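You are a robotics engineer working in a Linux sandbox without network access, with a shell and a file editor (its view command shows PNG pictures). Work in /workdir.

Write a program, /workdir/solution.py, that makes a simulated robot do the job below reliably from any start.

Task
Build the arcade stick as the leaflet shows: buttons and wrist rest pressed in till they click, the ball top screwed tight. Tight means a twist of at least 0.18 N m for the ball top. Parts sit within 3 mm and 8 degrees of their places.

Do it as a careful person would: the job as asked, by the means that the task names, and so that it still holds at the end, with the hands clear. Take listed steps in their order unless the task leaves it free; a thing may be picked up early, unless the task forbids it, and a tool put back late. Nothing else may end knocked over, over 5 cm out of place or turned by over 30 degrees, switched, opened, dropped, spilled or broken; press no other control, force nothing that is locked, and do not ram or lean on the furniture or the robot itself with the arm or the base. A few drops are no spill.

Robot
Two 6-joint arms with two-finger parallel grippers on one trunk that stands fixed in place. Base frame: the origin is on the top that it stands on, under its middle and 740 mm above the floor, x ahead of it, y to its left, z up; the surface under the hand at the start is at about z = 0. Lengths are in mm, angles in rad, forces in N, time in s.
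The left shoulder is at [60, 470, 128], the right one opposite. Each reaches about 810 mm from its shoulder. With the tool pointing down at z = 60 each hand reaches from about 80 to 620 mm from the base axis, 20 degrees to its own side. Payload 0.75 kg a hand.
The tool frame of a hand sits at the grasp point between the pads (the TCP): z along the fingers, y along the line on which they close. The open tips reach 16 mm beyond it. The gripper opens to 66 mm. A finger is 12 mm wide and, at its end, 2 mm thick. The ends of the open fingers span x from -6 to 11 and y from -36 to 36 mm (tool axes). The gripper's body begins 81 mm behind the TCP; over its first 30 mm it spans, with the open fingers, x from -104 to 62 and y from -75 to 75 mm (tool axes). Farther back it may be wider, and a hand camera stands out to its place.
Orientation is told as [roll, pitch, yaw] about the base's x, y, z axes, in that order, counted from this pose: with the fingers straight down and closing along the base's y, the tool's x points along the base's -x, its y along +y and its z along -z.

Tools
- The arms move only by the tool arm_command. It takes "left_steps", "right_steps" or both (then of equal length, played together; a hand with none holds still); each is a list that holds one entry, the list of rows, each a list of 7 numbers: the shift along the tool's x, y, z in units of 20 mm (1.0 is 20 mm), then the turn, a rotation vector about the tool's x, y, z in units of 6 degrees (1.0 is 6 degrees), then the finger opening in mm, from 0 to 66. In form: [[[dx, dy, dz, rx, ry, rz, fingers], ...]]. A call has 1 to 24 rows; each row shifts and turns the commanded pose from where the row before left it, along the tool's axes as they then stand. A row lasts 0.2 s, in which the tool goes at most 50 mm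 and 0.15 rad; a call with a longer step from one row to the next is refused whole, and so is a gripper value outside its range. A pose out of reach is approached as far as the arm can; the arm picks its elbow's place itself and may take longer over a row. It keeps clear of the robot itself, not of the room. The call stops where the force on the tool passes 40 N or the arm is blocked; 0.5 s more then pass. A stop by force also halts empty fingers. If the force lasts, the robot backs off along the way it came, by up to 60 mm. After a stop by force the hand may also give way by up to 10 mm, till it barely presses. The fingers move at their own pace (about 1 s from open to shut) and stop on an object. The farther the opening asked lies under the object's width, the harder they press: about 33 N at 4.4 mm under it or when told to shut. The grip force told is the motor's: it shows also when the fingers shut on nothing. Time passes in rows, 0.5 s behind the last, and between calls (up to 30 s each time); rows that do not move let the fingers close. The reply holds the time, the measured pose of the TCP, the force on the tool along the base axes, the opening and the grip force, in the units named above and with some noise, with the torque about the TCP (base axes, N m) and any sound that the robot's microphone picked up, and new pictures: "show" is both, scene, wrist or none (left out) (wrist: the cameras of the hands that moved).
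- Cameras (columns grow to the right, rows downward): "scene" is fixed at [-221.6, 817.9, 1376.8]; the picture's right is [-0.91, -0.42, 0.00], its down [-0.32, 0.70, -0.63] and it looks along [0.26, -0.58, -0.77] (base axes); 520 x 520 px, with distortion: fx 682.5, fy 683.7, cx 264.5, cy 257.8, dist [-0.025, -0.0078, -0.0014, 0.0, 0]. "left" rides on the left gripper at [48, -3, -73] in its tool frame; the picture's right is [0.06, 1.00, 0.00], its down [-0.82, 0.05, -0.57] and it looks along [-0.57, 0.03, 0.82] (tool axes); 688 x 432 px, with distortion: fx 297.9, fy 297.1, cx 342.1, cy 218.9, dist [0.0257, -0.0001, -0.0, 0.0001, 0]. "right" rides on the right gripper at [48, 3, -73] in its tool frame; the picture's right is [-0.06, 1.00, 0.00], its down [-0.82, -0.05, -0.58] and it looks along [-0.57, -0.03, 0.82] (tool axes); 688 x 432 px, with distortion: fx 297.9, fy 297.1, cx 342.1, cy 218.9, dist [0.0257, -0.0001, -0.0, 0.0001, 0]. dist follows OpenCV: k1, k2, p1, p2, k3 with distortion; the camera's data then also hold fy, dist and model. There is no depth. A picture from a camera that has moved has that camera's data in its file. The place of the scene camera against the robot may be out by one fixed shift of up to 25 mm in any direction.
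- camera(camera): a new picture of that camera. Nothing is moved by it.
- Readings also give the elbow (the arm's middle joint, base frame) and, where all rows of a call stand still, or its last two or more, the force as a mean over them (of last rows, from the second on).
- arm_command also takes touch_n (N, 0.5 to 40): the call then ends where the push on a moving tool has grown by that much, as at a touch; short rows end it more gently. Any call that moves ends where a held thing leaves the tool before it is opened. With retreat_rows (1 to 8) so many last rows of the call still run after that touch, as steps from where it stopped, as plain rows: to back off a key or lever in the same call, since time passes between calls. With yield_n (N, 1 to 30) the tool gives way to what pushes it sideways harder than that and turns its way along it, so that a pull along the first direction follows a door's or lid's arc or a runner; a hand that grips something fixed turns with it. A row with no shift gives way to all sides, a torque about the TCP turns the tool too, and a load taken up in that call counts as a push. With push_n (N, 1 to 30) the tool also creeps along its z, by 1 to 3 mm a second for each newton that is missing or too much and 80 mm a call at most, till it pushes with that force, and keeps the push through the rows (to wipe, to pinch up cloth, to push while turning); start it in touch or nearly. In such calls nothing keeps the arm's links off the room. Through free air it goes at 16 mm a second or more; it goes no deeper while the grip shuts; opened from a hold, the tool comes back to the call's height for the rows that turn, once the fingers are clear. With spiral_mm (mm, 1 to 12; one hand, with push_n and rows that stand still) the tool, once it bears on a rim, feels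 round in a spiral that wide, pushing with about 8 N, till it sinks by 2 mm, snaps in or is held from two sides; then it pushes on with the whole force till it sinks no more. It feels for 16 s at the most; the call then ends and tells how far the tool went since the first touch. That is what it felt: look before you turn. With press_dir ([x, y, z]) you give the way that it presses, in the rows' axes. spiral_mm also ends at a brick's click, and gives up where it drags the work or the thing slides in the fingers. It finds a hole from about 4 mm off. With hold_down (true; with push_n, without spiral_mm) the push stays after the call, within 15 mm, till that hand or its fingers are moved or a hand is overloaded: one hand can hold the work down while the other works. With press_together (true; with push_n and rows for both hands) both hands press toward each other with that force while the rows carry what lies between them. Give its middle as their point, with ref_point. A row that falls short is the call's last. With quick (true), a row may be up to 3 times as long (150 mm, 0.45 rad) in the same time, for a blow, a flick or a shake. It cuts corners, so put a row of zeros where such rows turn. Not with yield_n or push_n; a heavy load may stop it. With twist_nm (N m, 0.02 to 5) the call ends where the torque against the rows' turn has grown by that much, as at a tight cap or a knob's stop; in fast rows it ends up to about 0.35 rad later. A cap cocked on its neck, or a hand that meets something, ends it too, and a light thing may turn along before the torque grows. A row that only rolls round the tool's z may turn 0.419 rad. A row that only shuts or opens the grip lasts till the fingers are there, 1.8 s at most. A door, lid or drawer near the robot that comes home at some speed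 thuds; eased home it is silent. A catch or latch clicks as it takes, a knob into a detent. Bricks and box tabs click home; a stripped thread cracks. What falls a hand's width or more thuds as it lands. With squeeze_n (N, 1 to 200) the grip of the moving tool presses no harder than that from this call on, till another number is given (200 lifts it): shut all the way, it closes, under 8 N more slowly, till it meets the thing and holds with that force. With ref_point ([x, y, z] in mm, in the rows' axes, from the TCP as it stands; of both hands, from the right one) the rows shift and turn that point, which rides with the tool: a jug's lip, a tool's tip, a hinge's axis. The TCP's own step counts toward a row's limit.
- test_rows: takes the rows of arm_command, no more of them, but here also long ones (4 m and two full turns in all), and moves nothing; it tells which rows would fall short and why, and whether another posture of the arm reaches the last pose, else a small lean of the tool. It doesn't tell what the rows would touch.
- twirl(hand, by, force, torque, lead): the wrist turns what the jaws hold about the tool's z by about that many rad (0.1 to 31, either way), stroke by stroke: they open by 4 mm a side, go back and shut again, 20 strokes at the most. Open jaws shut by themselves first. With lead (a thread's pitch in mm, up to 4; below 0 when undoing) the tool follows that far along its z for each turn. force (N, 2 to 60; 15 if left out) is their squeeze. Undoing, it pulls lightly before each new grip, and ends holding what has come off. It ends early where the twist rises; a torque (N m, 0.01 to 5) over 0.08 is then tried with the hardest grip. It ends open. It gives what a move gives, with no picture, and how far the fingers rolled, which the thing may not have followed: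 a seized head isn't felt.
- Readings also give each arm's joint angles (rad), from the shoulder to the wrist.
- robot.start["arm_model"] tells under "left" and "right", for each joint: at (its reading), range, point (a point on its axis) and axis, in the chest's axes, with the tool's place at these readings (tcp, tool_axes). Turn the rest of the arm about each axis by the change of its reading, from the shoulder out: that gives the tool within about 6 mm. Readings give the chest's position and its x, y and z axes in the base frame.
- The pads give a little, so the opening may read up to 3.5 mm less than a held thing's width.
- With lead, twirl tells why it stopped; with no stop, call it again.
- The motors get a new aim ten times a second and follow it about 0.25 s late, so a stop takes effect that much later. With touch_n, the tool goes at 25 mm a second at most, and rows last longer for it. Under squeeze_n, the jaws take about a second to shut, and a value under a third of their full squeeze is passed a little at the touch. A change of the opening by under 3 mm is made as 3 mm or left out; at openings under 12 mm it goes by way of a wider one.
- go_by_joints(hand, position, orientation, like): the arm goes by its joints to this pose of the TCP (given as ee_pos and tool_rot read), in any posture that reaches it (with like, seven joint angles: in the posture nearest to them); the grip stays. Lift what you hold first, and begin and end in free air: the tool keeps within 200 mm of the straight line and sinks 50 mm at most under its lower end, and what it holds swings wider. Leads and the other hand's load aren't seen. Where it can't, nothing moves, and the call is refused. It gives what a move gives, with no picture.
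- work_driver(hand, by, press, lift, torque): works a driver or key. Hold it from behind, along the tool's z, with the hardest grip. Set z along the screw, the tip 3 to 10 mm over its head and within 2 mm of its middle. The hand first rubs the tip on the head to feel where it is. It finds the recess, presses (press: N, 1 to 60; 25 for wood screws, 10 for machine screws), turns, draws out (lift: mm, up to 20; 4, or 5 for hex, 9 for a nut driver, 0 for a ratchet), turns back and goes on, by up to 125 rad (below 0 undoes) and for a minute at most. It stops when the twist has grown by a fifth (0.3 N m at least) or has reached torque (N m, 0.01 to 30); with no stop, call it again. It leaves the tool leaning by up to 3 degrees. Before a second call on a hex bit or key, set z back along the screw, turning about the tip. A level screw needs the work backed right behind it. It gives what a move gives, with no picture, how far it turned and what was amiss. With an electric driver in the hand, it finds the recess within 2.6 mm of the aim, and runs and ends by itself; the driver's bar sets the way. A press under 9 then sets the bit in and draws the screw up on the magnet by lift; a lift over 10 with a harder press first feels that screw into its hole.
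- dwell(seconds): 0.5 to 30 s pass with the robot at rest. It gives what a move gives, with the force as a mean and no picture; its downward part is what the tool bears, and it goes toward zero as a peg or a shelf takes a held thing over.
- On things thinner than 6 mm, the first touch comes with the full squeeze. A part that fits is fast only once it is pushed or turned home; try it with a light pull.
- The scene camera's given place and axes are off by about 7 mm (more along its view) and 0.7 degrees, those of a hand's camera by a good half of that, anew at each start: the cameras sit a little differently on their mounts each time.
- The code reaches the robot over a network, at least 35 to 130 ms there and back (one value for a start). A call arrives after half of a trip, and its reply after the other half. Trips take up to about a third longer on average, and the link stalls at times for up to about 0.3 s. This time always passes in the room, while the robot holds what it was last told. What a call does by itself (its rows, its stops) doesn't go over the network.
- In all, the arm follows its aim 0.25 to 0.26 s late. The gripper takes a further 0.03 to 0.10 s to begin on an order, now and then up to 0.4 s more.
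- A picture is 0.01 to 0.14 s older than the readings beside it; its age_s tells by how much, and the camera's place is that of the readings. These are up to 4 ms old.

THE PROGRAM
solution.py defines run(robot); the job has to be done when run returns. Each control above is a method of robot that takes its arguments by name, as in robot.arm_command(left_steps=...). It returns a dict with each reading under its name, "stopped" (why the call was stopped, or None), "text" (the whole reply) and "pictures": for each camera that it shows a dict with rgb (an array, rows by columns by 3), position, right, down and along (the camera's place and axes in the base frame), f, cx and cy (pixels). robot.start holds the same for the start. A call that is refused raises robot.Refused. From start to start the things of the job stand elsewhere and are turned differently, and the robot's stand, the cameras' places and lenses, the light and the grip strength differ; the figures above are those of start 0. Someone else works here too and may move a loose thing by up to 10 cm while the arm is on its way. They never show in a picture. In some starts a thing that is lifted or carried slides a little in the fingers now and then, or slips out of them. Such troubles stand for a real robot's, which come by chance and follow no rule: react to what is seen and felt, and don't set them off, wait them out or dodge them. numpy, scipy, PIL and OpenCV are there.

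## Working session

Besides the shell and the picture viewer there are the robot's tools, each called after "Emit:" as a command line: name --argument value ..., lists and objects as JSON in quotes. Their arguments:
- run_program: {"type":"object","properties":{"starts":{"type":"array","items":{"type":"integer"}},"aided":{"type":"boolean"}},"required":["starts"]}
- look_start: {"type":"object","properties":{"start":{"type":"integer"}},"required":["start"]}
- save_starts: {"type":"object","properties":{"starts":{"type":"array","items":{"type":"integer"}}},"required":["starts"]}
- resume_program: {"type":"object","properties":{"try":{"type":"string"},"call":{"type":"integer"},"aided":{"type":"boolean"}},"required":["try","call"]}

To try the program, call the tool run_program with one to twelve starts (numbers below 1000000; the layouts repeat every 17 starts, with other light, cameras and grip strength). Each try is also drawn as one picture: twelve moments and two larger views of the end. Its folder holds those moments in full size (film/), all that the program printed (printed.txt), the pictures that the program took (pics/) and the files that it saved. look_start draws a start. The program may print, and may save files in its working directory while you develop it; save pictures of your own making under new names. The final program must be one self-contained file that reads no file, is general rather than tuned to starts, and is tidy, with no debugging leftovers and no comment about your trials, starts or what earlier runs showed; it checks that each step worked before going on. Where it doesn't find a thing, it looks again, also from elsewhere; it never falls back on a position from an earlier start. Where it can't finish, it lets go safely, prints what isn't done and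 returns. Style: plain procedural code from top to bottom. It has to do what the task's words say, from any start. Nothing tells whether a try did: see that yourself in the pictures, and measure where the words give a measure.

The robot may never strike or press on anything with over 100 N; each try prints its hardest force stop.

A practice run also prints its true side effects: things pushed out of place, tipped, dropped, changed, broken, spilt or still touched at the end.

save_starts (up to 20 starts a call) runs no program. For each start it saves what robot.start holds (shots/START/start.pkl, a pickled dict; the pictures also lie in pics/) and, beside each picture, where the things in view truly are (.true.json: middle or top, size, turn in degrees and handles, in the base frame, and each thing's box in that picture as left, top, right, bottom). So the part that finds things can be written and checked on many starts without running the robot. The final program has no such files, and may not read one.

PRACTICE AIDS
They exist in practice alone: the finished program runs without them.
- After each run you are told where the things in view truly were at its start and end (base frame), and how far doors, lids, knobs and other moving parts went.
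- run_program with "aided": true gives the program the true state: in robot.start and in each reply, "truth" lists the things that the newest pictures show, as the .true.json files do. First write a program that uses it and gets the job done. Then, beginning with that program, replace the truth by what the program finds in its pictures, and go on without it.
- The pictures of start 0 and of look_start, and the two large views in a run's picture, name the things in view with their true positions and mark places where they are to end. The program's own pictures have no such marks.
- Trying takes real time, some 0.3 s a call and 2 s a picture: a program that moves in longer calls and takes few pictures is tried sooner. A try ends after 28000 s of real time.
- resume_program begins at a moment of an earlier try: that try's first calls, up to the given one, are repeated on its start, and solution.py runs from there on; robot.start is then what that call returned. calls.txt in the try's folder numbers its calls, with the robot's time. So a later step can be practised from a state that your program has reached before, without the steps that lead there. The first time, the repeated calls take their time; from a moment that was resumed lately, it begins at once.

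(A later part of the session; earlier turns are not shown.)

```bash
cd /workdir && cat dev/src/60_survey.py dev/src/70_handle.py
```

```text
# ---------------------------------------------------------------- looking round

# Places of the tool (x, y, z, yaw, pitch) from which each camera surveys its part of the table.
LOOKOUTS = {
    "right": [(350, -180, 270, -1.2, 0.35), (350, -110, 270, -1.2, 0.35), (210, -250, 270, -1.2, 0.35),
              (150, -250, 270, -0.6, 0.35), (210, -110, 270, 0.0, 0.35), (210, -320, 270, 0.6, 0.35)],
    "left": [(280, 240, 270, -0.6, 0.35), (280, 170, 270, 0.0, 0.35), (210, 100, 270, 0.0, 0.6),
             (210, 30, 270, 0.6, 0.35)],
}
VARIATIONS = (0.0, 1.0, -1.0)
PARKING = {"right": (300, -440, 250), "left": (280, 400, 260)}


def park(arm):
    rise(arm)
    move(arm, pose(PARKING[arm["name"]], tool_axes(0.0)))


def rise(arm):
    """Raises a hand that is low to the height for travel."""
    goal = lifted(arm, tool_pose(arm), TRAVEL_HEIGHT)
    if tool_pose(arm)[2, 3] < TRAVEL_HEIGHT - 15 and goal is not None:
        move(arm, goal, 25)


def facing(arm, spot, axes, distance):
    """The tool's pose with these axes at which its camera looks at a spot from a distance."""
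    return pose(spot - axes @ (arm["mount"][:3, 3] + distance * arm["mount"][:3, 2]), axes)


def sweep(arm, variation=0.0):
    """Views from all of an arm's lookouts, which a variation moves and turns."""
    views = []
    rise(arm)
    for x, y, z, yaw, pitch in LOOKOUTS[arm["name"]]:
        place = (x + 30 * variation, y - 25 * variation, z - 30 * abs(variation))
        goal = lifted(arm, pose(place, tool_axes(yaw + 0.7 * variation, pitch)), 0.0)
        if goal is not None and move(arm, goal):
            views.append(look(arm))
    return views


def balance_colours(arm, views):
    """Takes the camera's colour cast from the wood of the table."""
    seen = []
    for view in views:
        image, known = level_map(view, view["picture"]["rgb"], 0.0)
        seen.append(image[known & (np.abs(MAP_SPOTS[..., :2] - (260, -180)) < (180, 320)).all(axis=2)].astype(float))
    seen = np.vstack(seen) + 1
    wood = seen[(seen[:, 0] > 1.1 * seen[:, 2]) & (seen[:, 1] > 0.72 * seen[:, 0]) & (seen[:, 1] > 60)]
    arm["gains"] = np.array([1.13, 1.0, 0.72]) / np.median(wood / wood[:, 1:2], axis=0)


def look_at_case(arm, case, count):
    """Looks at the case from postures that differ as much as they can."""
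    options, taken, views = [], [arm["joints"]], []
    turns = product(np.arange(-2.2, 1.9, 0.4), (-0.45, -0.2, 0.1, 0.4), (-0.2, 0.2))
    for (yaw, pitch, roll), distance in product(turns, (230, 290, 360)):
        spot = case[:3, 3] + 25 * np.array([np.cos(yaw), np.sin(yaw), 0])
        goal = facing(arm, spot, tool_axes(yaw, pitch, roll), distance)
        x, y, z = goal[:3, 3]
        if z > TRAVEL_HEIGHT - 15 and 100 < x < 400 and np.hypot(x, y) > 170:
            joints = posture(arm, goal)
            if joints is not None and abs(joints[5]) < 2.0 and joints[2] < 2.3:
                options.append((goal, joints))
    while options and len(views) < count:
        novelty = [np.linalg.norm((joints - taken) * (2, 2, 2, 2, 2, 1), axis=1).min() for _, joints in options]
        goal, joints = options[np.argmax(novelty)]
        taken.append(joints)
        move(arm, goal)
        views.append(look(arm))
    return views


def match_case(arms, views, case):
    """Matches the case's edges in the views, the surest first, calibrating as it goes."""
    for view in sorted(views, key=lambda view: np.linalg.norm(project(view, case[:3, 3]) - (344, 170))):
        if view.get("tried") or not inside(np.ones((432, 688), bool), project(view, case[:3, 3]))[0]:
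            continue
        fit, view["tried"] = seek_case(view, case), True
        if fit is not None:
            view["edges"] = fit[1]
            if not any("edges" in other for other in views if other is not view):
                case = flat_pose(fit[0][0, 3], fit[0][1, 3], CASE_TOP, yaw_of(fit[0]))
            case = calibrate(arms, views, case)
    return case


def survey(right, left):
    """Looks the table over with both hands and calibrates them; gives the views and the case's pose."""
    for arm in (right, left):
        renew_aim(arm)
    park(left)
    for _ in range(4):
        views, case = [], None
        for arm in (right, left):
            arm["offsets"] = np.zeros(6)
            own = sweep(arm)
            calibrate_mount(arm, own)
            balance_colours(arm, own)
            case = guess_case(own) if case is None else case
            own += look_at_case(arm, case, 3)
            park(arm)
            calibrate_mount(arm, own)
            views += own
            case = match_case([right] if arm is right else [right, left], views, case)
        # A last look with the first hand shows whether the case stood still throughout.
        views += look_at_case(right, case, 1)
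        views[-1]["fingers"] = find_finger_edges(views[-1], 2)
        case = match_case([right, left], views, case)
        matched = [view for view in views if "edges" in view]
        if ("edges" in views[-1] and all(sum(view["arm"] is arm for view in matched) > 1 for arm in (right, left))
                and all(np.mean(misses(view, view["edges"], frame=case) ** 2) < 3.5 for view in matched)):
            return views, case
        print("The views of the case do not agree; looking again.")
    raise Unfinished("the case was not found")


def look_down_at(world, arm, spot, count):
    """Views of a spot from above, with the hand turned another way for each."""
    options, views, yaws = [], [], []
    for yaw, pitch, distance in product(YAWS[::2], (0.5, 0.25, 0.0, -0.3), (230, 300)):
        goal = facing(arm, spot, tool_axes(yaw, pitch), distance)
        cost = ease(arm, goal)
        if cost is not None:
            options.append((cost + 6 * (0.5 - pitch), yaw, goal))
    maps = map_heights(world)
    for _, yaw, goal in sorted(options, key=lambda option: option[0]):
        if (len(views) < count and all(abs(wrapped(yaw - other)) > 0.9 for other in yaws)
                and room_for(maps[-1:], carry(goal, hand_points(OPEN)) - 15 * UP) and travel(world, arm, goal)):
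            yaws.append(yaw)
            views.append(look(arm))
    return views


def follow_case(world, views):
    """Keeps track of the case in views that should show it; tells whether one of them did."""
    points = carry(world["case"], case_edges()[0])
    views = [view for view in views if inside(clear_of_fingers(view), project(view, points)).mean() > 0.4]
    for anew in (False, True):
        guess = guess_case(views) if anew and views else world["case"]
        for view in views:
            fit = seek_case(view, guess, world["parts"])
            if fit is not None:
                if np.abs(carry(fit[0], BOX_CORNERS) - carry(world["case"], BOX_CORNERS))[:, :2].max() > 5:
                    world["case"] = flat_pose(fit[0][0, 3], fit[0][1, 3], CASE_TOP, yaw_of(fit[0]))
                return True
    return False


def make_way(world, arm):
    """Parks the other arm."""
    other = world["left"] if arm is world["right"] else world["right"]
    goal = pose(PARKING[other["name"]], tool_axes(0.0))
    if np.linalg.norm((tool_pose(other) - goal)[:3, 3]) > 20 and not travel(world, other, goal):
        park(other)


def look_all_over(world, variation):
    """Finds the case and the loose parts afresh with both hands; tells whether the case was seen."""
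    views = []
    for arm in (world["left"], world["right"]):
        make_way(world, arm)
        arm["grip"] = OPEN
        views += sweep(arm, variation)
    seen = follow_case(world, views[::-1])
    world["board"] = find_board(world, views)
    loose = [part for part in world["parts"] if not part["built"]]
    for part in loose:
        part["frame"], part["blocked"] = None, []
    find_parts(world, views, loose)
    return seen


def find_case_again(world):
    """Looks for a case that is no longer where it was."""
    if not any(look_all_over(world, variation) for variation in VARIATIONS):
        raise Unfinished("the case was not found again")
    world["case lost"] = False


def look_at_spots(world, part, spots, count):
    """Looks for a part from above each of the spots."""
    views = []
    for spot in spots:
        arm = world["right"] if spot[1] < 60 - 0.35 * spot[0] else world["left"]
        make_way(world, arm)
        arm["grip"] = OPEN
        views += look_down_at(world, arm, spot, count)
    follow_case(world, views)
    find_parts(world, views, [part])


def search(world, part):
    """Looks for a part round where it was last seen, then all over the table, close by the case and from elsewhere."""
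    if "last seen" in part:
        look_at_spots(world, part, [part["last seen"]], 2)
    for variation in VARIATIONS:
        if part["frame"] is None:
            look_all_over(world, variation)
        if part["frame"] is None:
            ways = spokes(4) @ turn(0.5 * variation * UP).T
            look_at_spots(world, part, carry(world["case"], ways * (170, 130, 0)) * (1, 1, 0), 2)
    if part["frame"] is None:
        raise Unfinished(f"the {part['name']} was not found")


# ---------------------------------------------------------------- taking parts and setting them down

# For each kind: the point on its axis that is gripped, where that point lies in the tool frame,
# and how far the hand may lean when it builds the part in.
GRIPS = {
    "arcade button": (5.0, (3.0, 0, 10.5), 0.46),
    "menu button": (5.0, (3.0, 0, 10.5), 0.46),
    "wrist rest": (2.7, (3.0, 0, 11.5), 0.05),
    "sleeve": (7.0, (3.0, 0, 10.0), 0.2),
    "dust disc": (0.0, (3.0, 0, 11.5), 0.2),
    "ball top": (0.0, (0.0, 0, 7.0), 0.07),
}
YAWS = np.radians(np.arange(-180, 180, 15))
PITCHES = (0.0, -0.15, 0.15, -0.3, 0.3, -0.45, 0.45, -0.6, 0.6, -0.75, 0.75)
# The most that a part may lean in the fingers and still be stood up when it is set down.
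RIGHTABLE = 1.0
HOVER = 45.0
# Where the closed fingers end, in the tool frame.
CLOSED_TIPS = np.array([3.3, 0.0, 15.8])
# What it costs to have room for only so many of the margins.
CRAMPED = (np.inf, 12, 6, 3, 1.5, 0.5, 0)


def is_endwise(kind, hold):
    """Whether a part is held by its ends."""
    return kind != "ball top" and abs(hold[1, 2]) > 0.7


def toward_hand(kind, frame, axes):
    """A part's pose, told end for end where it is the same both ways and its top points away from the hand."""
    flip = kind in ("sleeve", "dust disc") and frame[:3, 2] @ axes[:, 2] > 0
    return frame @ np.diag([-1.0, 1, -1, 1]) if flip else frame


def grasp_pose(kind, frame, axes):
    """The tool's pose, with these axes, that grips a resting part."""
    along, point, _ = GRIPS[kind]
    along *= not is_endwise(kind, axes.T @ frame[:3, :3])
    tool = pose(carry(toward_hand(kind, frame, axes), along * UP) - axes @ point, axes)
    floor = carry(frame, CLOUDS[kind])[:, 2].min()
    if kind == "dust disc":
        floor = -np.inf if abs(floor - PEG_SHOULDER) < 4 or floor > CASE_TOP + 15 else floor - 1.3
    elif floor > CASE_TOP - 20:
        floor = max(floor, CASE_TOP)
    return shifted(tool, max(floor + 1.0 - carry(tool, [TIP_FRONT, TIP_REAR])[:, 2].min(), 0) * UP)


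def breadth(kind, hold):
    """How wide a part is between the fingers."""
    return np.ptp(CLOUDS[kind] @ hold[1, :3])


def backed(tool, distance):
    """A tool's pose drawn back along its fingers."""
    return tool @ pose(-distance * UP)


def lean_of(hold):
    """The hand's pitch at which the part that it holds is upright."""
    return np.arctan2(hold[0, 2], -hold[2, 2])


def upright_axes(hold, yaw):
    """The tool's axes, at a yaw, at which the part that it holds is upright."""
    return turn(yaw * UP) @ turn_onto(TOOL_DOWN @ hold[:3, 2], UP) @ TOOL_DOWN


def can_build(world, arm, kind, hold, allowance=0.0):
    """Whether a part can be built in as this hand holds it."""
    return arm is world["right"] and angle_between(hold[:3, 2], -UP) < GRIPS[kind][2] + allowance


def ease(arm, tool):
    """A cost for the wrist's turn from the middle of its range and for stretching; None out of reach."""
    joints = posture(arm, tool)
    return None if joints is None else 0.25 * joints[5] ** 2 + 3 * max(0.6 - joints[2], 0)


def plan_grasp(world, part):
    """The best grasp of a part: the arm, the tool's axes and the opening; None if there is none."""
    kind, frame, maps, best = part["kind"], part["frame"], map_heights(world, part), (130, None)
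    way = frame[:3, 0] if kind == "wrist rest" else frame[:3, 2]
    quarters = (0, 2) if kind in ("wrist rest", "ball top") else range(4)
    yaws = YAWS if np.hypot(*way[:2]) < 0.04 else np.arctan2(way[1], way[0]) + np.pi / 2 * np.array(quarters)
    pitches = PITCHES[:3] if kind == "wrist rest" else PITCHES
    for arm, yaw, pitch in product((world["right"], world["left"]), yaws, pitches):
        axes = tool_axes(yaw, pitch)
        tool = grasp_pose(kind, frame, axes)
        costs = [ease(arm, place) for place in (tool, backed(tool, HOVER))]
        if None in costs:
            continue
        hold = inverse(tool) @ toward_hand(kind, frame, axes)
        failures = sum(np.abs(tool - other).max() < 12 and angle_between(axes[:, 0], other[:3, 0]) < 0.6
                       for other in part["blocked"])
        cost = max(costs) + 4 * abs(pitch) + 8 * failures
        if not can_build(world, arm, kind, hold):
            lean = abs(lean_of(hold))
            cost += 35 if is_endwise(kind, hold) else 5 + 8 * max(lean - 0.7, 0) + 10 * (lean > RIGHTABLE)
        for gap in (20, 14, 9):
            opening = breadth(kind, hold) + gap
            points = np.vstack([carry(backed(tool, back), hand_points(wide))
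                                for back, wide in ((0, opening), (HOVER / 2, opening), (HOVER, OPEN))])
            # Where no grasp has room by the map, the one that lacks the least is felt for.
            room = room_for(maps, points)
            total = cost + 0.1 * (20 - gap) + (CRAMPED[room] if room else 45 - 2 * clearance(maps[0], points))
            if total < best[0]:
                best = (total, (arm, axes, opening))
    return best[1]


def hand_view(view):
    """A view with its camera told in the tool frame."""
    return dict(view, camera=view["mount"], blocks=(), held=True)


def measure_hold(view, part):
    """Where a part sits in the fingers, from a view of that hand and where it sat before; None if it is not seen."""
    kind, best = part["kind"], (0.45, None)
    slack = {"wrist rest": (5, 0.1, 0, 0, 0, 1), "ball top": (5, 0.5, 2, 0, 0, 0)}.get(kind, (5, 0.5, 2, 0, 4, 0))
    for shift in ((0, 0, 0), (0, 0, 4), (4, 0, 0), (-4, 0, 0))[:1 if kind == "wrist rest" else 4]:
        guess = shifted(part["hold"], shift)
        fitted, ((fit, shown),) = fit_part([hand_view(view)], part, guess, slack, (12, 8, 5, 3, 2))
        if fit / (shown + 3) > best[0] + 0.03:
            best = (fit / (shown + 3), fitted)
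        if best[0] > 0.75:
            break
    return best[1]


def see_part(world, view, part):
    """A resting part's pose as a close view shows it, or None where it is not about where it was."""
    mark_blocks(world, [view])
    kind, before, best = part["kind"], part["frame"], (0.0, None)
    for floor in floors_under(world, part, before):
        frame = pose(lying(kind, before[:3, 3], floor, before[:3, 2])[:3, 3], before[:3, :3])
        frame = fit_part([view], part, frame, (10, 10, 0, 0, 0, 10 * has_heading(kind, frame)), (24, 16, 10, 6))[0]
        mark, frame = judge([view], part, frame)
        mark -= 0.3 if np.linalg.norm((frame - before)[:2, 3]) < 3 else 0.55
        if mark > best[0]:
            best = (mark, frame)
    return best[1]


def ball_turn(view, before, frame):
    """The ball's axes from the hole that a view shows, or else from how far it has rolled off its side."""
    hole = find_hole(view, frame[:3, 3])[1]
    if hole is not None:
        return turn_onto(UP, -hole)
    return turn(np.cross(UP, (frame - before)[:3, 3]) / BALL * (before[2, 2] < 0.95)) @ before[:3, :3]


def look_closely(world, arm, part, axes):
    """A resting part's pose as the hand sees it from just above its grasp, or None."""
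    tool = grasp_pose(part["kind"], part["frame"], axes)
    for aside in (40, 20, 0) if part["kind"] == "sleeve" and part["frame"][2, 2] > 0.7 else (0, 30):
        if travel(world, arm, backed(tool, HOVER) @ pose((aside, 0, 0))):
            view = look(arm)
            frame = see_part(world, view, part)
            if frame is not None and part["kind"] == "ball top":
                return pose(frame[:3, 3], ball_turn(view, part["frame"], frame))
            if frame is not None:
                return frame
    part["blocked"].append(tool)
    return None


def still_holds(arm, part):
    """Whether a part is still between the fingers; if not, notes where it was lost and opens them."""
    if part["hold"] is None:
        return False
    width = breadth(part["kind"], part["hold"])
    if arm["width"] < 0.55 * width or "left the tool" in (arm["reply"]["stopped"] or ""):
        print(f"The {part['name']} slipped out of the fingers.")
        part["hold"], part["last seen"] = None, tool_pose(arm)[:3, 3] * (1, 1, 0)
        set_grip(arm, width + 9)
    return part["hold"] is not None


def pick(world, arm, part, axes, opening):
    """Looks at a part from close by, takes it and lifts it; tells whether the hand has it."""
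    kind, before, arm["grip"] = part["kind"], part["frame"], OPEN
    part["last seen"], part["frame"] = before[:3, 3], look_closely(world, arm, part, axes)
    frame = part["frame"]
    if frame is None:
        return False
    if np.linalg.norm((frame - before)[:3, 3]) > 9 or angle_between(frame[:3, 2], before[:3, 2]) > 0.35:
        # It is not as the grasp was planned for.
        return False
    if has_heading(kind, frame):
        axes = frame[:3, :3] @ before[:3, :3].T @ axes
    tool, arm["grip"] = grasp_pose(kind, frame, axes), opening
    if posture(arm, tool) is None:
        return False
    near = move(arm, backed(tool, HOVER - 5), 15) and move(arm, backed(tool, 7), 5, touch_n=12)
    if near and settle(arm, tool, 0.9, 4):
        set_grip(arm, 0)
        hold = inverse(tool_pose(arm)) @ toward_hand(kind, frame, axes)
        if -6 < arm["width"] - breadth(kind, hold) < 2.5:
            part["hold"], part["frame"] = shifted(hold, (0, -hold[1, 3], 0)), None
            withdraw(arm, 30 * UP)
            return still_holds(arm, part)
        set_grip(arm, opening)
    part["blocked"].append(tool)
    withdraw(arm, HOVER * -axes[:, 2])
    return False


def drag_clear(world, arm, part, axes):
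    """Drags the wrist rest aside by its pad if the fingers have no room round it; tells whether that was needed."""
    frame, maps, points = part["frame"], map_heights(world, part), hand_points(2 * REST_HALF[1] + 9)
    tool = grasp_pose(part["kind"], frame, axes)
    rooms = {aside: room_for(maps[:4], carry(tool @ pose((0, aside, 0)), points)) for aside in (0, 20, -20, 35, -35)}
    aside = max(rooms, key=rooms.get)
    if rooms[0] > 1 or aside == 0 or frame[2, 3] > CASE_TOP:
        return False
    on_pad, arm["grip"] = pose(carry(frame, REST_HALF[2] * UP) - axes @ CLOSED_TIPS, axes), 0.0
    if travel(world, arm, shifted(on_pad, HOVER * UP)) and move(arm, shifted(on_pad, 6 * UP), 5, touch_n=12):
        lower(arm, on_pad, 3.5, -6.5)
        push_along(arm, [(0, aside / 12)] * 16, push_n=5)
    withdraw(arm, HOVER * UP)
    part["last seen"], part["frame"] = frame[:3, 3], None
    return True


def fetch(world, part):
    """Takes a part with the hand that suits it; gives that arm, or None."""
    if part["frame"] is None:
        return None
    grasp = plan_grasp(world, part)
    if grasp is None:
        part["last seen"], part["frame"] = part["frame"][:3, 3], None
        return None
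    arm, axes, opening = grasp
    make_way(world, arm)
    if part is world["rest"] and drag_clear(world, arm, part, axes):
        return None
    return arm if pick(world, arm, part, axes, opening) else None


def resting_axes(kind, hold, yaw):
    """The tool's axes, at a yaw, that stand a held part up, or else lay it as a step toward that."""
    lean, most = lean_of(hold), max(PITCHES)
    if is_endwise(kind, hold):
        return tool_axes(yaw)
    if abs(lean) < most and abs(hold[1, 2]) < 0.3:
        return upright_axes(hold, yaw)
    if kind != "ball top" and abs(lean) > RIGHTABLE:
        lean -= np.sign(lean) * np.pi / 2
    return tool_axes(yaw, np.clip(lean, -most, most))


def can_go_on(world, part, frame):
    """Whether a part that is left at this pose stands upright or can be turned farther that way by its next grasp."""
    tilt = angle_between(toward_hand(part["kind"], frame, TOOL_DOWN)[:3, 2], UP)
    if tilt < 0.4:
        return True
    grasp = plan_grasp(world, dict(part, frame=frame, blocked=[]))
    if grasp is None:
        return False
    hold = grasp[1].T @ toward_hand(part["kind"], frame, grasp[1])[:3, :3]
    return not is_endwise(part["kind"], hold) and abs(lean_of(hold)) < max(tilt - 0.55, 0.2)


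def plan_setting(world, arm, part):
    """The tool's pose that rests its part on a free patch of the table within the right hand's reach."""
    kind, hold, maps, options = part["kind"], part["hold"], map_heights(world, part), []
    free, clear_of_tall = (cv2.distanceTransform(np.uint8(maps[0] <= height), cv2.DIST_L2, 5) * MAP_CELL
                           for height in (0, 30))
    cost = (np.linalg.norm(MAP_SPOTS - tool_pose(arm)[:3, 3], axis=2) / 100
            - np.minimum(free, 80) / 10 - np.minimum(clear_of_tall, 130) / 20)[::8, ::8].ravel()
    spots, hand = MAP_SPOTS[::8, ::8].reshape(-1, 3), hand_points(arm["width"] + 20)
    usable = (free[::8, ::8].ravel() > 22) & (spots[:, 0] > 130) & (spots[:, 1] > -440)
    for one, reach in ((world["right"], 520), (arm, 560)):
        away = np.linalg.norm((spots - one["points"][1])[:, :2], axis=1)
        usable &= (away < reach) & (away > 230)
    for index, yaw in product(np.flatnonzero(usable)[np.argsort(cost[usable])][:80], YAWS[::2]):
        axes = resting_axes(kind, hold, yaw)
        frame = lying(kind, spots[index], 0.3, axes @ hold[:3, 2])
        tool = pose(frame[:3, 3] - axes @ hold[:3, 3], axes)
        tool = shifted(tool, max(0.5 - carry(tool, hand[hand[:, 2] > 0])[:, 2].min(), 0) * UP)
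        total = cost[index] + CRAMPED[room_for(maps, carry(tool, hand))]
        if kind == "wrist rest":
            total += CRAMPED[room_for(maps, carry(tool @ hold, hull(kind)) + UP)]
        costs = [ease(arm, place) for place in (tool, shifted(tool, 30 * UP))] if total < np.inf else [None]
        if None not in costs:
            options.append((total + max(costs), tool))
    tools = [tool for _, tool in sorted(options, key=lambda option: option[0])]
    return next((tool for tool in tools[:60] if can_go_on(world, part, tool @ hold)), tools[0] if tools else None)


def set_down(world, arm, part):
    """Rests a held part on the table, as nearly upright as the hand can, and lets go."""
    kind, seen = part["kind"], measure_hold(look(arm), part)
    part["hold"] = part["hold"] if seen is None else seen
    tool = plan_setting(world, arm, part)
    if tool is None or not travel(world, arm, shifted(tool, 25 * UP), part):
        return
    if move(arm, shifted(tool, 5 * UP), 5, touch_n=10):
        lower(arm, tool, 2.5, 0.0)
    if still_holds(arm, part):
        frame = tool_pose(arm) @ part["hold"]
        if kind != "ball top" and frame[2, 2] > 0.9:
            frame[:3, :3] = turn_onto(frame[:3, 2], UP) @ frame[:3, :3]
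        part["frame"], part["hold"], part["blocked"] = frame, None, []
        set_grip(arm, arm["width"] + 5)
    set_grip(arm, arm["grip"] + 12)
    withdraw(arm, HOVER * -tool[:3, 2])


def put_away(world, arm, part):
    """Frees a hand of the part that it may still hold."""
    for _ in range(3):
        if still_holds(arm, part):
            set_down(world, arm, part)
    if part["hold"] is not None:
        raise Unfinished(f"the {part['name']} could not be set down")
```

```bash
cd /workdir && cat dev/src/75_ball.py dev/src/80_build.py dev/src/85_screw.py dev/src/90_run.py
```

```text
# ---------------------------------------------------------------- the ball's hole

# Where the right hand holds the ball out, and how the left hand is turned to look at it.
SHOWING = pose((330, 0, 260), tool_axes(np.radians(60), -1.0))
PEERING = tool_axes(np.radians(-120), -1.0)


def find_hole(view, centre):
    """How clearly a view shows the ball's hole, a dark spot with red all round it, and its direction or None."""
    red, green, _ = colours(view).transpose(2, 0, 1) + 6
    toward = turn_onto(UP, unit(view["camera"][:3, 3] - centre))
    grid = np.radians(np.array(list(product(np.arange(-66, 67, 1.5), repeat=2))))
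    grid = grid[np.hypot(*grid.T) < np.radians(66)]
    frames = toward @ Rotation.from_rotvec(np.column_stack([grid, np.zeros(len(grid))])).as_matrix()

    def ring(image, radius):
        points = centre + np.einsum("nij,kj->nki", frames, radius * spokes(12) + 16.0 * UP)
        return sample(image, project(view, points).reshape(len(frames), -1, 2))

    dark = np.log(np.hstack([ring(red, 0.8), ring(red, 1.8)]).mean(axis=1))
    score = (np.log(np.sort(ring(red, 4.3))[:, 1]) - dark) * (np.sort(ring(red / green, 4.3))[:, 2] > 1.3)
    if score.max() < 0.25:
        return 0.0, None
    near = frames[:, :, 2] @ frames[score.argmax(), :, 2] > np.cos(0.2)
    weights = near * np.maximum(score - 0.5 * score.max(), 0)
    return score.max(), unit(weights @ frames[:, :, 2])


def inspect_ball(world, part):
    """Shows the held ball to the left camera and notes which way its hole points; tells whether that was seen."""
    right, left, found = world["right"], world["left"], []
    left["grip"] = OPEN
    if not (travel(world, right, SHOWING, part) and still_holds(right, part)
            and travel(world, left, facing(left, SHOWING[:3, 3], PEERING, 185))):
        return False
    view = look(right)
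    seen = measure_hold(view, part)
    part["hold"] = part["hold"] if seen is None else seen
    found.append(find_hole(hand_view(view), part["hold"][:3, 3]))
    for roll in (0.0, 2.0, -2.0):
        if move(right, SHOWING @ pose(axes=turn(roll * UP))) and still_holds(right, part):
            view, guess = look(left), tool_pose(right) @ part["hold"]
            ball, ((fit, _),) = fit_part([view], part, guess, (15, 15, 15, 0, 0, 0), (28, 18, 10, 6, 3, 2))
            score, hole = find_hole(view, ball[:3, 3])
            if fit > 15 and hole is not None:
                found.append((score, tool_pose(right)[:3, :3].T @ hole))
    make_way(world, right)
    if not still_holds(right, part):
        return False
    best = max(found, key=lambda entry: entry[0])[1]
    # An unseen hole may lie under a finger.
    hole = unit(np.array([0.0, 1.0, -0.3])) if best is None else unit(
        sum(score * way for score, way in found if way is not None and angle_between(way, best) < 0.2))
    part["hold"][:3, :3] = turn_onto(UP, -hole)
    return best is not None


# ---------------------------------------------------------------- building

# For each kind: how far above its seat it first meets the case or the lever, and where it is let go.
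HEIGHTS = {"arcade button": (16.2, 10.0), "menu button": (16.2, 10.0), "wrist rest": (4.0, 0.5),
           "sleeve": (37.0, 4.0), "dust disc": (37.0, 8.0), "ball top": (10.0, 0.0)}
CLICKING = ("arcade button", "menu button", "wrist rest")
# How far above its seat a button stands when it is cocked in its hole.
COCKED = 8.0


def see_case(world, view, parts):
    """The case's pose as a close view shows it, or None where it is not about where it was."""
    case, edges, share = fit_case(view, world["case"], (12, 8, 5, 3, 2, 2), parts)
    near = np.linalg.norm(carry(case, BOX_CORNERS) - carry(world["case"], BOX_CORNERS), axis=1).max() < 9
    return case if near and share > 0.58 and len(edges[0]) > 40 else None


def release_room(maps, part, tool):
    """How high over its seat a part is let go, so that the fingers clear its neighbours, and their room there."""
    kind, lowest = part["kind"], HEIGHTS[part["kind"]][1]
    for height in (lowest, lowest + 1.5, lowest + 3) if kind in GROOVES else (lowest,):
        room = room_for(maps, carry(shifted(tool, height * UP), hand_points(breadth(kind, part["hold"]) + 8)))
        if room > 0:
            break
    return height, room


def seat_options(world, part):
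    """The poses of the right hand that would hold a part in its seat, the best first."""
    arm, kind, hold, maps, options = world["right"], part["kind"], part["hold"], map_heights(world, part), []
    (entry, lowest), yaws, view = HEIGHTS[kind], YAWS, make_view(arm, arm["lens"])
    clear = clear_of_fingers(view) & ~cover(view, [(kind, view["tool"] @ hold)])
    points, _, names = case_edges()
    points = points[~np.isin(names, [other["edges"] for other in world["parts"] if other["built"]])]
    if kind == "wrist rest":
        yaws = yaw_of(world["case"]) - yaw_of(pose(axes=upright_axes(hold, 0.0)) @ hold) + np.array([0, np.pi])
    for yaw in yaws:
        axes = upright_axes(hold, yaw)
        tool = pose(carry(world["case"], part["seat"]) - axes @ hold[:3, 3], axes)
        (release, room), cost = release_room(maps, part, tool), ease(arm, shifted(tool, (entry + 25) * UP))
        if room > 0 and cost is not None:
            camera = shifted(tool, (entry + 15) * UP) @ arm["mount"]
            shown = inside(clear, project(view, carry(world["case"], points), camera))
            options.append((cost + release - lowest + CRAMPED[min(room + 2, 6)] - min(shown.sum(), 180) / 45, tool))
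    return [tool for _, tool in sorted(options, key=lambda option: option[0])]


def line_up(world, part):
    """Carries a part over its seat and looks at both; gives the tool's pose that seats it, or None."""
    arm, kind, unseen = world["right"], part["kind"], 0
    for attempt in range(4):
        options = seat_options(world, part)
        if not options:
            return None
        tool = options[min(2 * attempt, len(options) - 1)]
        arrived = travel(world, arm, shifted(tool, (HEIGHTS[kind][0] + 15 + 25 * unseen) * UP), part)
        if not still_holds(arm, part):
            return None
        if not arrived:
            continue
        view = look(arm)
        hold = measure_hold(view, part)
        if hold is None:
            return None
        part["hold"], case = hold, see_case(world, view, world["parts"])
        if not can_build(world, arm, kind, hold, 0.06):
            return None
        if case is not None:
            axes = turn_onto(tool[:3, :3] @ hold[:3, 2], UP) @ tool[:3, :3]
            if kind == "wrist rest":
                axes = turn(UP * wrapped(2 * (yaw_of(case) - yaw_of(pose(axes=axes) @ hold))) / 2) @ axes
            return pose(carry(case, part["seat"]) - axes @ hold[:3, 3], axes)
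        unseen += 1
        if unseen == 2:
            world["case lost"] = True
            return None
    return None


def feel_for_seat(arm):
    """Pushes a part that bears on a rim down; where it does not give, the hand feels round for the seat."""
    before = tool_pose(arm)[2, 3]
    push_along(arm, [(0, 0)] * 4, push_n=8)
    if before - tool_pose(arm)[2, 3] > 3:
        push_along(arm, [(0, 0)] * 6, push_n=8)
    else:
        push_along(arm, [(0, 0)] * 2, push_n=8, spiral_mm=4)


def slide_in(arm):
    """Works the free end of the wrist rest into the recess, then slides it along until the recess's end stops it."""
    wiggle, start = [(0, 1.5), (0, 1.5), (0, -2), (0, -2), (0, -2), (0, 1.5), (0, 1.5)], tool_pose(arm)
    push_along(arm, [(0, 0)] * 3 + wiggle + [(-2, 0)] * 6, push_n=5)
    for slid in range(12, 30, 3):
        if arm["force"] @ start[:3, 0] > 16 or slid + (inverse(start) @ tool_pose(arm))[0, 3] > 15:
            break
        push_along(arm, [(-1.5, 0)] * 2, push_n=5)
    push_along(arm, [(2, 0)] * 3 + wiggle + [(0, 0)], push_n=5)


def insert(world, part, tool):
    """Lowers a lined-up part into its seat and, if it goes in, lets go."""
    arm, entry = world["right"], HEIGHTS[part["kind"]][0]
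    release = release_room(map_heights(world, part), part, tool)[0]
    start = tool @ pose((7, 0, 0)) if part is world["rest"] else tool
    move(arm, shifted(start, (entry + 12) * UP), 15)
    settle(arm, shifted(start, (entry + 4) * UP), 0.3)
    down = lower(arm, start, entry + 1.5, release)
    if part is world["rest"]:
        slide_in(arm)
    elif not down and still_holds(arm, part):
        feel_for_seat(arm)
    if not still_holds(arm, part) or tool_pose(arm)[2, 3] - tool[2, 3] > release + 2.2:
        withdraw(arm, (entry + 15) * UP)
        return
    set_grip(arm, arm["width"] + 9)
    part["hold"] = None
    withdraw(arm, (tool[2, 3] + entry + 30 - tool_pose(arm)[2, 3]) * UP)


def wears_sleeve(view, case):
    """Whether the bright steel collar below the lever's stud is covered, and so darker than the case."""
    lever, shade = case @ pose(LEVER), log_shade(view)
    ways = spokes(36)[spokes(36) @ unit(carry(inverse(lever), view["camera"][:3, 3]) * (1, 1, 0)) > -0.3]
    collar, top = (sample(shade, project(view, carry(lever, ring))) for ring in (4 * ways + 25 * UP, 19 * spokes(24)))
    return collar.mean() < np.median(top)


def is_seated(world, view, part):
    """Whether a view shows a part in its seat, where a button may also stand cocked."""
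    case = see_case(world, view, [dict(other, built=True) if other is part else other for other in world["parts"]])
    if case is None:
        return False
    world["case close by"], view["blocks"], best = case, (), 0.4
    if part["kind"] == "sleeve":
        return wears_sleeve(view, case)
    for height in (0.0, COCKED) if part["kind"] in GROOVES else (max(part["proud"], 0),):
        seat = case @ pose(part["seat"] + height * UP)
        slack, spans = ((2, 2, 2, 10, 10, 0), (14, 9)) if height == COCKED else ((3, 3, 1, 0, 0, 0), ())
        frame, ((fit, shown),) = fit_part([view], part, seat, slack, (*spans, 6, 4, 2.5))
        if shown > 10 and best < min(fit / shown, 0.5) and np.linalg.norm((frame - seat)[:3, 3]) < 3:
            part["proud"], best = height, fit / shown
    return best > 0.4


def in_own_seat(world, part):
    """Whether a part that was found lies upright at its seat."""
    return np.linalg.norm(part["frame"][:3, 3] - carry(world["case"], part["seat"])) < 8 and part["frame"][2, 2] > 0.9


def level_disc(world):
    """Strokes down a dust disc that may hang askew on the lever, with a finger on each side of the sleeve."""
    arm = world["right"]
    axes = turn_onto(tool_pose(arm)[:3, 2], -UP) @ tool_pose(arm)[:3, :3]
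    tool, arm["grip"] = pose(carry(world["case"], LEVER) - axes @ CLOSED_TIPS, axes), 17.0
    over_it = move(arm, shifted(tool, 50 * UP), 15) and settle(arm, shifted(tool, 45 * UP), 0.8)
    if over_it and not lower(arm, tool, 42.5, 20.0):
        push_along(arm, [(0, 0)] * 2, push_n=3, spiral_mm=3)
    withdraw(arm, 35 * UP)
    set_grip(arm, OPEN)


def clicked(arm):
    """Whether a part has been heard to snap home."""
    return any("snap" in sound or "click" in sound for sound in arm["heard"])


def press(world, part):
    """Presses the part below the hand home with the closed fingers; tells whether it clicked."""
    arm = world["right"]
    if clicked(arm):
        return True
    spot = carry(world["case close by"], part["seat"] + CLOUDS[part["kind"]][:, 2].max() * UP)
    axes = tool_pose(arm)[:3, :3]
    tool = pose(spot - axes @ CLOSED_TIPS, axes)
    set_grip(arm, 0)
    top, most = 1.5 * part["proud"], 33 if part is world["rest"] else 22
    if move(arm, shifted(tool, (top + 12) * UP), 10) and settle(arm, shifted(tool, (top + 4) * UP), 0.8, 4):
        for depth in np.arange(-top, 20, 1.6):
            if clicked(arm) or not move(arm, shifted(tool, -depth * UP), 2, False) or arm["force"][2] > most:
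                break
    withdraw(arm, 35 * UP)
    return clicked(arm)


# ---------------------------------------------------------------- screwing the ball on

# The wrist's angles at the start and at the end of a stroke.
STROKE_START, STROKE_END = -2.6, 2.1
# The thread's pitch, and how far above its seat the ball lies on the thread's start.
THREAD_PITCH, THREAD_START = 1.0, 5.3
# How many turns more than the thread has are tried.
LOST_TURNS = 10
# The twist beyond the wrist's friction to which the ball is turned, in N m: half as much again as tight.
TIGHT = 0.27
# How the ball is held once it is on its thread.
CENTRED = pose((0, 0, 7), TOOL_DOWN)


def twist(arm, hold, angle, **options):
    """Turns the hand clockwise about the ball, along the thread if it grips; tells whether nothing stopped it."""
    ball, sink = forward(arm, arm["aim"])[0] @ hold, THREAD_PITCH / (2 * np.pi) * (arm["grip"] == 0)
    frames = [ball @ pose(-share * sink * UP, turn(-share * UP)) @ inverse(hold)
              for share in np.linspace(0, angle, int(abs(angle) / (0.25 if hold is CENTRED else 0.14)) + 2)]
    arm["aim"] = solve_joints(arm, frames[-1], arm["aim"] + angle * np.eye(6)[5])
    return send(arm, rows_along(frames, arm["grip"]) + still_rows(arm, 1), **options)


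def stroke(arm, part, hold, frictions):
    """Turns the gripped ball on by a stroke and lets go; tells whether its twist showed it to be tight."""
    before, shown = arm["joints"][5], 0
    if twist(arm, hold, max(STROKE_END - before, 0.1), twist_nm=0.12):
        frictions.append(arm["twist"])
    else:
        for _ in range(14):
            if shown < 2 and arm["width"] > 30 and arm["joints"][5] < STROKE_END + 0.7:
                twist(arm, hold, 0.05)
                part["twist"] = arm["twist"] - max(np.median(frictions), 0.05)
                shown = shown + 1 if part["twist"] > TIGHT else 0
    part["proud"] -= THREAD_PITCH * (arm["joints"][5] - before) / (2 * np.pi)
    set_grip(arm, 48)
    return shown == 2


def set_on_stud(world, part, tool):
    """Lowers the lined-up ball onto the stud and, if it goes on, gives it a first turn and lets go."""
    arm, entry, hold = world["right"], HEIGHTS["ball top"][0], part["hold"]
    part["proud"] = 0.0
    move(arm, shifted(tool, (entry + 12) * UP))
    for aside in (0 * UP, 0 * UP, *1.4 * spokes(4)):
        place = shifted(tool, aside)
        settle(arm, shifted(place, (entry + 4) * UP), 0.3)
        if lower(arm, place, entry + 1.5, 0.0, 10.0) or not still_holds(arm, part):
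            break
        if tool_pose(arm)[2, 3] - tool[2, 3] < THREAD_START + 2:
            part["hold"], part["proud"] = None, THREAD_START
            stroke(arm, part, hold, [0.05])
            break
        move(arm, shifted(place, (entry + 7) * UP), 3, False)
    withdraw(arm, 35 * UP)


def see_ball(view, part, middle):
    """The middle of the ball on the lever, whose height is known, as a view shows it; None if it is not seen."""
    ball, ((fit, shown),) = fit_part([view], part, pose(middle), (8, 8, 3, 0, 0, 0), (24, 14, 8, 4, 2))
    return at_height(view, project(view, ball[:3, 3]), middle[2])[0] if fit > 0.3 * shown > 3 else None


def screw_home(world, part):
    """Screws the ball below the hand on, gripping it anew by sight for each stroke; tells whether it is tight."""
    arm, frictions, tight = world["right"], [0.05], False
    spot = carry(world["case close by"], part["seat"])
    upright = turn_onto(tool_pose(arm)[:3, 2], -UP) @ tool_pose(arm)[:3, :3]
    joints = posture(arm, pose(spot + 40 * UP, upright))
    axes = turn(((arm["joints"] if joints is None else joints)[5] - STROKE_START) * UP) @ upright
    move(arm, pose(spot + 40 * UP, axes))
    for _ in range(16):
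        middle = see_ball(look(arm), part, spot + max(part["proud"], 0) * UP)
        if middle is None or not settle(arm, pose(middle + CENTRED[2, 3] * UP, axes), 0.7, 8):
            break
        spot[:2] = middle[:2]
        set_grip(arm, 0)
        tight = stroke(arm, part, CENTRED, frictions)
        if tight:
            break
        if arm["adrift"]:
            withdraw(arm, 30 * UP)
        twist(arm, CENTRED, STROKE_START - arm["joints"][5])
    set_grip(arm, OPEN)
    withdraw(arm, 35 * UP)
    if part["proud"] < -LOST_TURNS * THREAD_PITCH and not tight:
        raise Unfinished("the ball top turns on without getting tight")
    return tight and part["proud"] < 1


# ---------------------------------------------------------------- the job

def install(world, part):
    """Puts the part that the right hand holds in its seat; tells whether it left the hand there."""
    arm, is_ball = world["right"], part["kind"] == "ball top"
    if is_ball and not (inspect_ball(world, part) and can_build(world, arm, "ball top", part["hold"], 0.06)):
        return False
    tool = line_up(world, part)
    if tool is not None:
        (set_on_stud if is_ball else insert)(world, part, tool)
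    return part["hold"] is None and np.hypot(*(tool_pose(arm)[:3, 3] - carry(world["case"], part["seat"]))[:2]) < 30


def make_fast(world, part):
    """Makes sure that a part lies in its seat, and presses or screws it home; tells whether it is built in."""
    arm, kind = world["right"], part["kind"]
    seat = carry(world["case"], part["seat"])
    make_way(world, arm)
    set_grip(arm, OPEN)
    places = [pose(seat + 65 * UP + aside * axes[:, 0], axes)
              for aside in (0, 30) for axes in map(tool_axes, YAWS[::3])]
    places = sorted((place for place in places if ease(arm, place) is not None), key=lambda place: ease(arm, place))
    over_it, efforts = np.linalg.norm(tool_pose(arm)[:3, 3] - seat) < 90, 0
    for place in [None] * int(over_it) + places[:5:2]:
        if place is not None and not travel(world, arm, place):
            continue
        if is_seated(world, look(arm), part):
            if screw_home(world, part) if kind == "ball top" else kind not in CLICKING or press(world, part):
                return True
            efforts, arm["grip"] = efforts + 1, OPEN
            if efforts == 2 and kind != "ball top":
                break
        elif kind == "dust disc":
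            level_disc(world)
    part["last seen"] = seat
    return False


def build_in(world, part):
    """Takes a part, by way of the table where it must change hands or be righted, and builds it in."""
    world["right"]["heard"].clear()
    for attempt in range(18):
        if world["case lost"]:
            find_case_again(world)
        elif attempt % 6 == 5:
            # What keeps failing may be another thing that looks like the part.
            look_all_over(world, VARIATIONS[-1 - attempt // 6])
        if part["frame"] is None:
            search(world, part)
            if in_own_seat(world, part) and make_fast(world, part):
                return
            if in_own_seat(world, part) and part["kind"] not in CLICKING:
                part["frame"] = None
                continue
        on_top = [other for other in world["parts"] if part is world["rest"] and other is not part
                  and other["frame"] is not None and beyond_edge(part["frame"], REST_HALF, other["frame"][:3, 3]) < 2]
        taken = on_top[0] if on_top else part
        arm = fetch(world, taken)
        if arm is None:
            continue
        if taken is part and can_build(world, arm, part["kind"], part["hold"]) and install(world, part):
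            if make_fast(world, part):
                return
        put_away(world, arm, taken)
    raise Unfinished(f"the {part['name']} could not be built in")


def look_round(world):
    """Calibrates the arms and maps the table."""
    views, world["case"] = survey(world["right"], world["left"])
    world["clutter"], wall = map_clutter(views, world["case"])
    world["right"]["elbow limit"] = wall - 90
    world["board"] = find_board(world, views)
    find_parts(world, views, world["parts"])


def let_go(arm):
    """Opens a hand, low over whatever is under it if it still holds a part, and parks it."""
    if arm["grip"] == 0 and arm["width"] > 5:
        move(arm, shifted(tool_pose(arm), (17 - tool_pose(arm)[2, 3]) * UP), 5, touch_n=8)
    set_grip(arm, OPEN)
    withdraw(arm, 30 * UP)
    park(arm)


def run(robot):
    """Builds the arcade stick, and says so or says what is not done."""
    parts = list_parts()
    world = {"right": make_arm(robot, "right"), "left": make_arm(robot, "left"), "case lost": False, "parts": parts,
             "rest": next(part for part in parts if part["kind"] == "wrist rest")}
    try:
        look_round(world)
        for part in parts:
            build_in(world, part)
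            part["built"], part["frame"] = True, None
    except (Unfinished, robot.Refused) as trouble:
        print(f"Stopped: {trouble}. Not built in: {', '.join(part['name'] for part in parts if not part['built'])}.")
    else:
        print(f"The arcade stick is built. The ball top is tight at {parts[-1]['twist']:.2f} N m.")
    for arm in (world["right"], world["left"]):
        let_go(arm)
```

```bash
cd /workdir && cat dev/t30.py; echo ------; cat dev/t24.py; echo ------; cat dev/lib.py; echo -----; cat dev/ed.py; ls runs | tail -30
```

```text
exec(open('/workdir/dev/lib.py').read())
np.set_printoptions(precision=2)
W,c=pickle.load(open('runs/053_start206/state3.pkl','rb'))
V={n:pic_view(W,glob.glob(f'runs/052_start206/pics/{n}_*.png')[0]) for n in(177,187,189,192,194,196,431,439,462,464,466,534,566,568)}
p=W['parts'][3]
print(see_part(W,V[177],p)[:3,3])
for ns in((189,192),(462,464),(566,568)):
    vs=[V[n] for n in ns]; mark_blocks(W,vs)
    for upset in(False,True):
        C=candidates(W,vs,{'kind':p['kind'],'colour':p['colour']},upset)
        for m,f in sorted(C,key=lambda e:-e[0])[:5]: print(ns,upset,round(m,2),f[:3,3],f[:3,2])
ims=[]
for ns,f in(((189,192),lying(p['kind'],(128,-240),0,UP)),((189,192),lying(p['kind'],(129,-241.7),0,-UP)),((462,464),lying(p['kind'],(147.2,-37.6),0,UP)),((462,464),lying(p['kind'],(147.5,-36.2),0,-UP))):
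    vs=[V[n] for n in ns]; m,f=judge(vs,p,f); print(m,f[:3,3],[round(groove(v,f),3) for v in vs],[round(filling(v,p,f),2) for v in vs])
    for v in vs:
        own,((fit,shown),)=fit_part([v],p,f,(2,2,0,0,0,0),(3,2)); print('   ',fit,shown,own[:3,3],filling(v,p,own))
        ims.append(crop_fit(v,p,own,300))
save('pics/a.png',grid(ims,4))
------
# regression of find_parts on recorded surveys
exec(open('/workdir/dev/lib.py').read())
if os.environ.get('SRC'): exec(''.join(open(f).read() for f in sorted(glob.glob(os.environ['SRC']+'/*.py'))))
for d in sorted(sum([glob.glob(f'runs/{p}*/log.pkl') for p in sys.argv[1:]],[])):
    r=d.split('/')[1]
    if not os.path.exists(f'runs/{r}/state0.pkl'): continue
    L=load(r); W,c=pickle.load(open(f'runs/{r}/state0.pkl','rb')); V=[v for v in L['views'] if v['call']<=c][-17:]
    T={}
    for v in V:
        for t in v['truth']: T[(t['name'],*np.round(np.array(t['centre'][:2])/12))]=t
    ct=[t for t in T.values() if 'case' in t['name']][-1]; sh=np.r_[W['case'][:2,3]-ct['centre'][:2],0]
    for p in W['parts']: p['frame']=None; p.setdefault('proud',0.)
    W['board']=find_board(W,V); find_parts(W,V,W['parts']); out=[]
    for p in W['parts']:
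        if p['frame'] is None: out.append(p['name']+' MISSING'); continue
        C=np.array([t['centre'] for t in T.values() if p['kind'] in t['name']] or [[0,0,0]]); e=p['frame'][:3,3]-sh-C; e=e[np.linalg.norm(e,axis=1).argmin()]
        if np.linalg.norm(e)>6 or p['kind']=='ball top': out.append(f"{p['name']} {e}")
    print(r,'; '.join(out),flush=True)
------
import glob,pickle,json,sys,os,time
exec(''.join(open(f).read() for f in sorted(glob.glob('/workdir/dev/src/*.py'))))
np.set_printoptions(precision=1,suppress=True,linewidth=200)
def load(run):
    L=pickle.load(open(glob.glob(f'/workdir/runs/{run}')[0]+'/log.pkl','rb'))
    for v in L['views']: v['layers']={}
    return L
def save(name,img): cv2.imwrite(name,cv2.cvtColor(np.clip(img,0,255).astype(np.uint8),cv2.COLOR_RGB2BGR))
def truth_of(n):
    s=pickle.load(open(f'/workdir/shots/{n%17}/start.pkl','rb')); return s
def crop_fit(v,part,frame,size=200,half=None,search=2):
    c=project(v,frame[:3,3])[0]; pts,nr=outline(v,part['kind'],frame); px=project(v,carry(frame,pts))
    half=half or max(14,np.abs(px-c).max()*1.35); k=size/2/half
    M=np.array([[k,0,size/2-k*c[0]],[0,k,size/2-k*c[1]]]); im=cv2.warpAffine(v['picture']['rgb'],M,(size,size),flags=cv2.INTER_CUBIC)
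    (p,f,n),sh=match_outline(v,part,frame,search)
    for q in px: cv2.circle(im,tuple(np.round(M@[*q,1]).astype(int).tolist()),1,(255,255,255),-1)
    for q in f: cv2.circle(im,tuple(np.round(M@[*q,1]).astype(int).tolist()),1,(255,0,255),-1)
    return im
def grid(ims,cols):
    ims=list(ims)+[ims[0]*0]*(-len(ims)%cols); return np.vstack([np.hstack(ims[i:i+cols]) for i in range(0,len(ims),cols)])
def moves(L,a,b):
    for m in L['moves']:
        if a<=m['call']<=b:
            arm=L['arms'][m['arm']]; t=forward(arm,m['q1']+arm['offsets'])[0]; s=''
            if m['goal'] is not None: g=forward(arm,m['goal']+arm['offsets'])[0]; s=f"miss{(t-g)[:3,3]} dq{(m['q1']-m['goal'])*1000} mv{((m['q1']-m['q0'])*1000).round()}"
            print(m['call'],m['arm'][0],'/'.join(m['by'][-3:]),m['ok'],'A'*m['adrift'],t[:3,3],'F',m['F'],s)
def pic_view(W,path):
    """a view from a saved picture of a plain run, with the calibration of a recorded run of the same start"""
    arm=W['left' if 'left' in os.path.basename(path) else 'right']; d=json.load(open(path[:-4]+'.json'))
    d['rgb']=cv2.cvtColor(cv2.imread(path),cv2.COLOR_BGR2RGB)
    read=pose(d['position'],square([d['right'],d['down'],d['along']]))@inverse(arm['given_mount'])
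    reach=wrist_reach(arm,read); side=arm['axes'][0][2]; h=np.arctan2(reach[1],reach[0]); yaw=np.arctan2(-read[0,1],read[1,1])
    arm['joints']=solve_joints(arm,read,[side*h,0.2,1.5,0,1.4,side*wrapped(h-yaw)]); arm['width']=66.
    return make_view(arm,d)
-----
def sub(f,a,b,n=1):
    f='/workdir/dev/src/'+f if '/' not in f else f
    s=open(f).read(); assert s.count(a)==n,(f,a,s.count(a))
    open(f,'w').write(s.replace(a,b))
def fn(f,name,new):
    """replace a top-level function"""
    import re
    f='/workdir/dev/src/'+f; s=open(f).read(); i=s.index('\ndef '+name+'(')+1
    m=re.search(r'\n\n\n(?=\S)|\n*\Z',s[i:]); j=i+m.start()
    if new: s=s[:i]+new.strip('\n')+s[j:]
    else: s=s[:i]+s[j:].lstrip('\n')
    open(f,'w').write(s)
042_start162
042_start163
042_start166
043_start166
044_start166
045_start154
045_start157
045_start159
045_start167
046_start169
046_start170
046_start174
046_start183
047_start172
047_start175
047_start178
047_start179
048_start171
048_start173
048_start180
049_start173
050_start173
051_start184
051_start187
051_start192
052_start204
052_start205
052_start206
052_start207
053_start206
```

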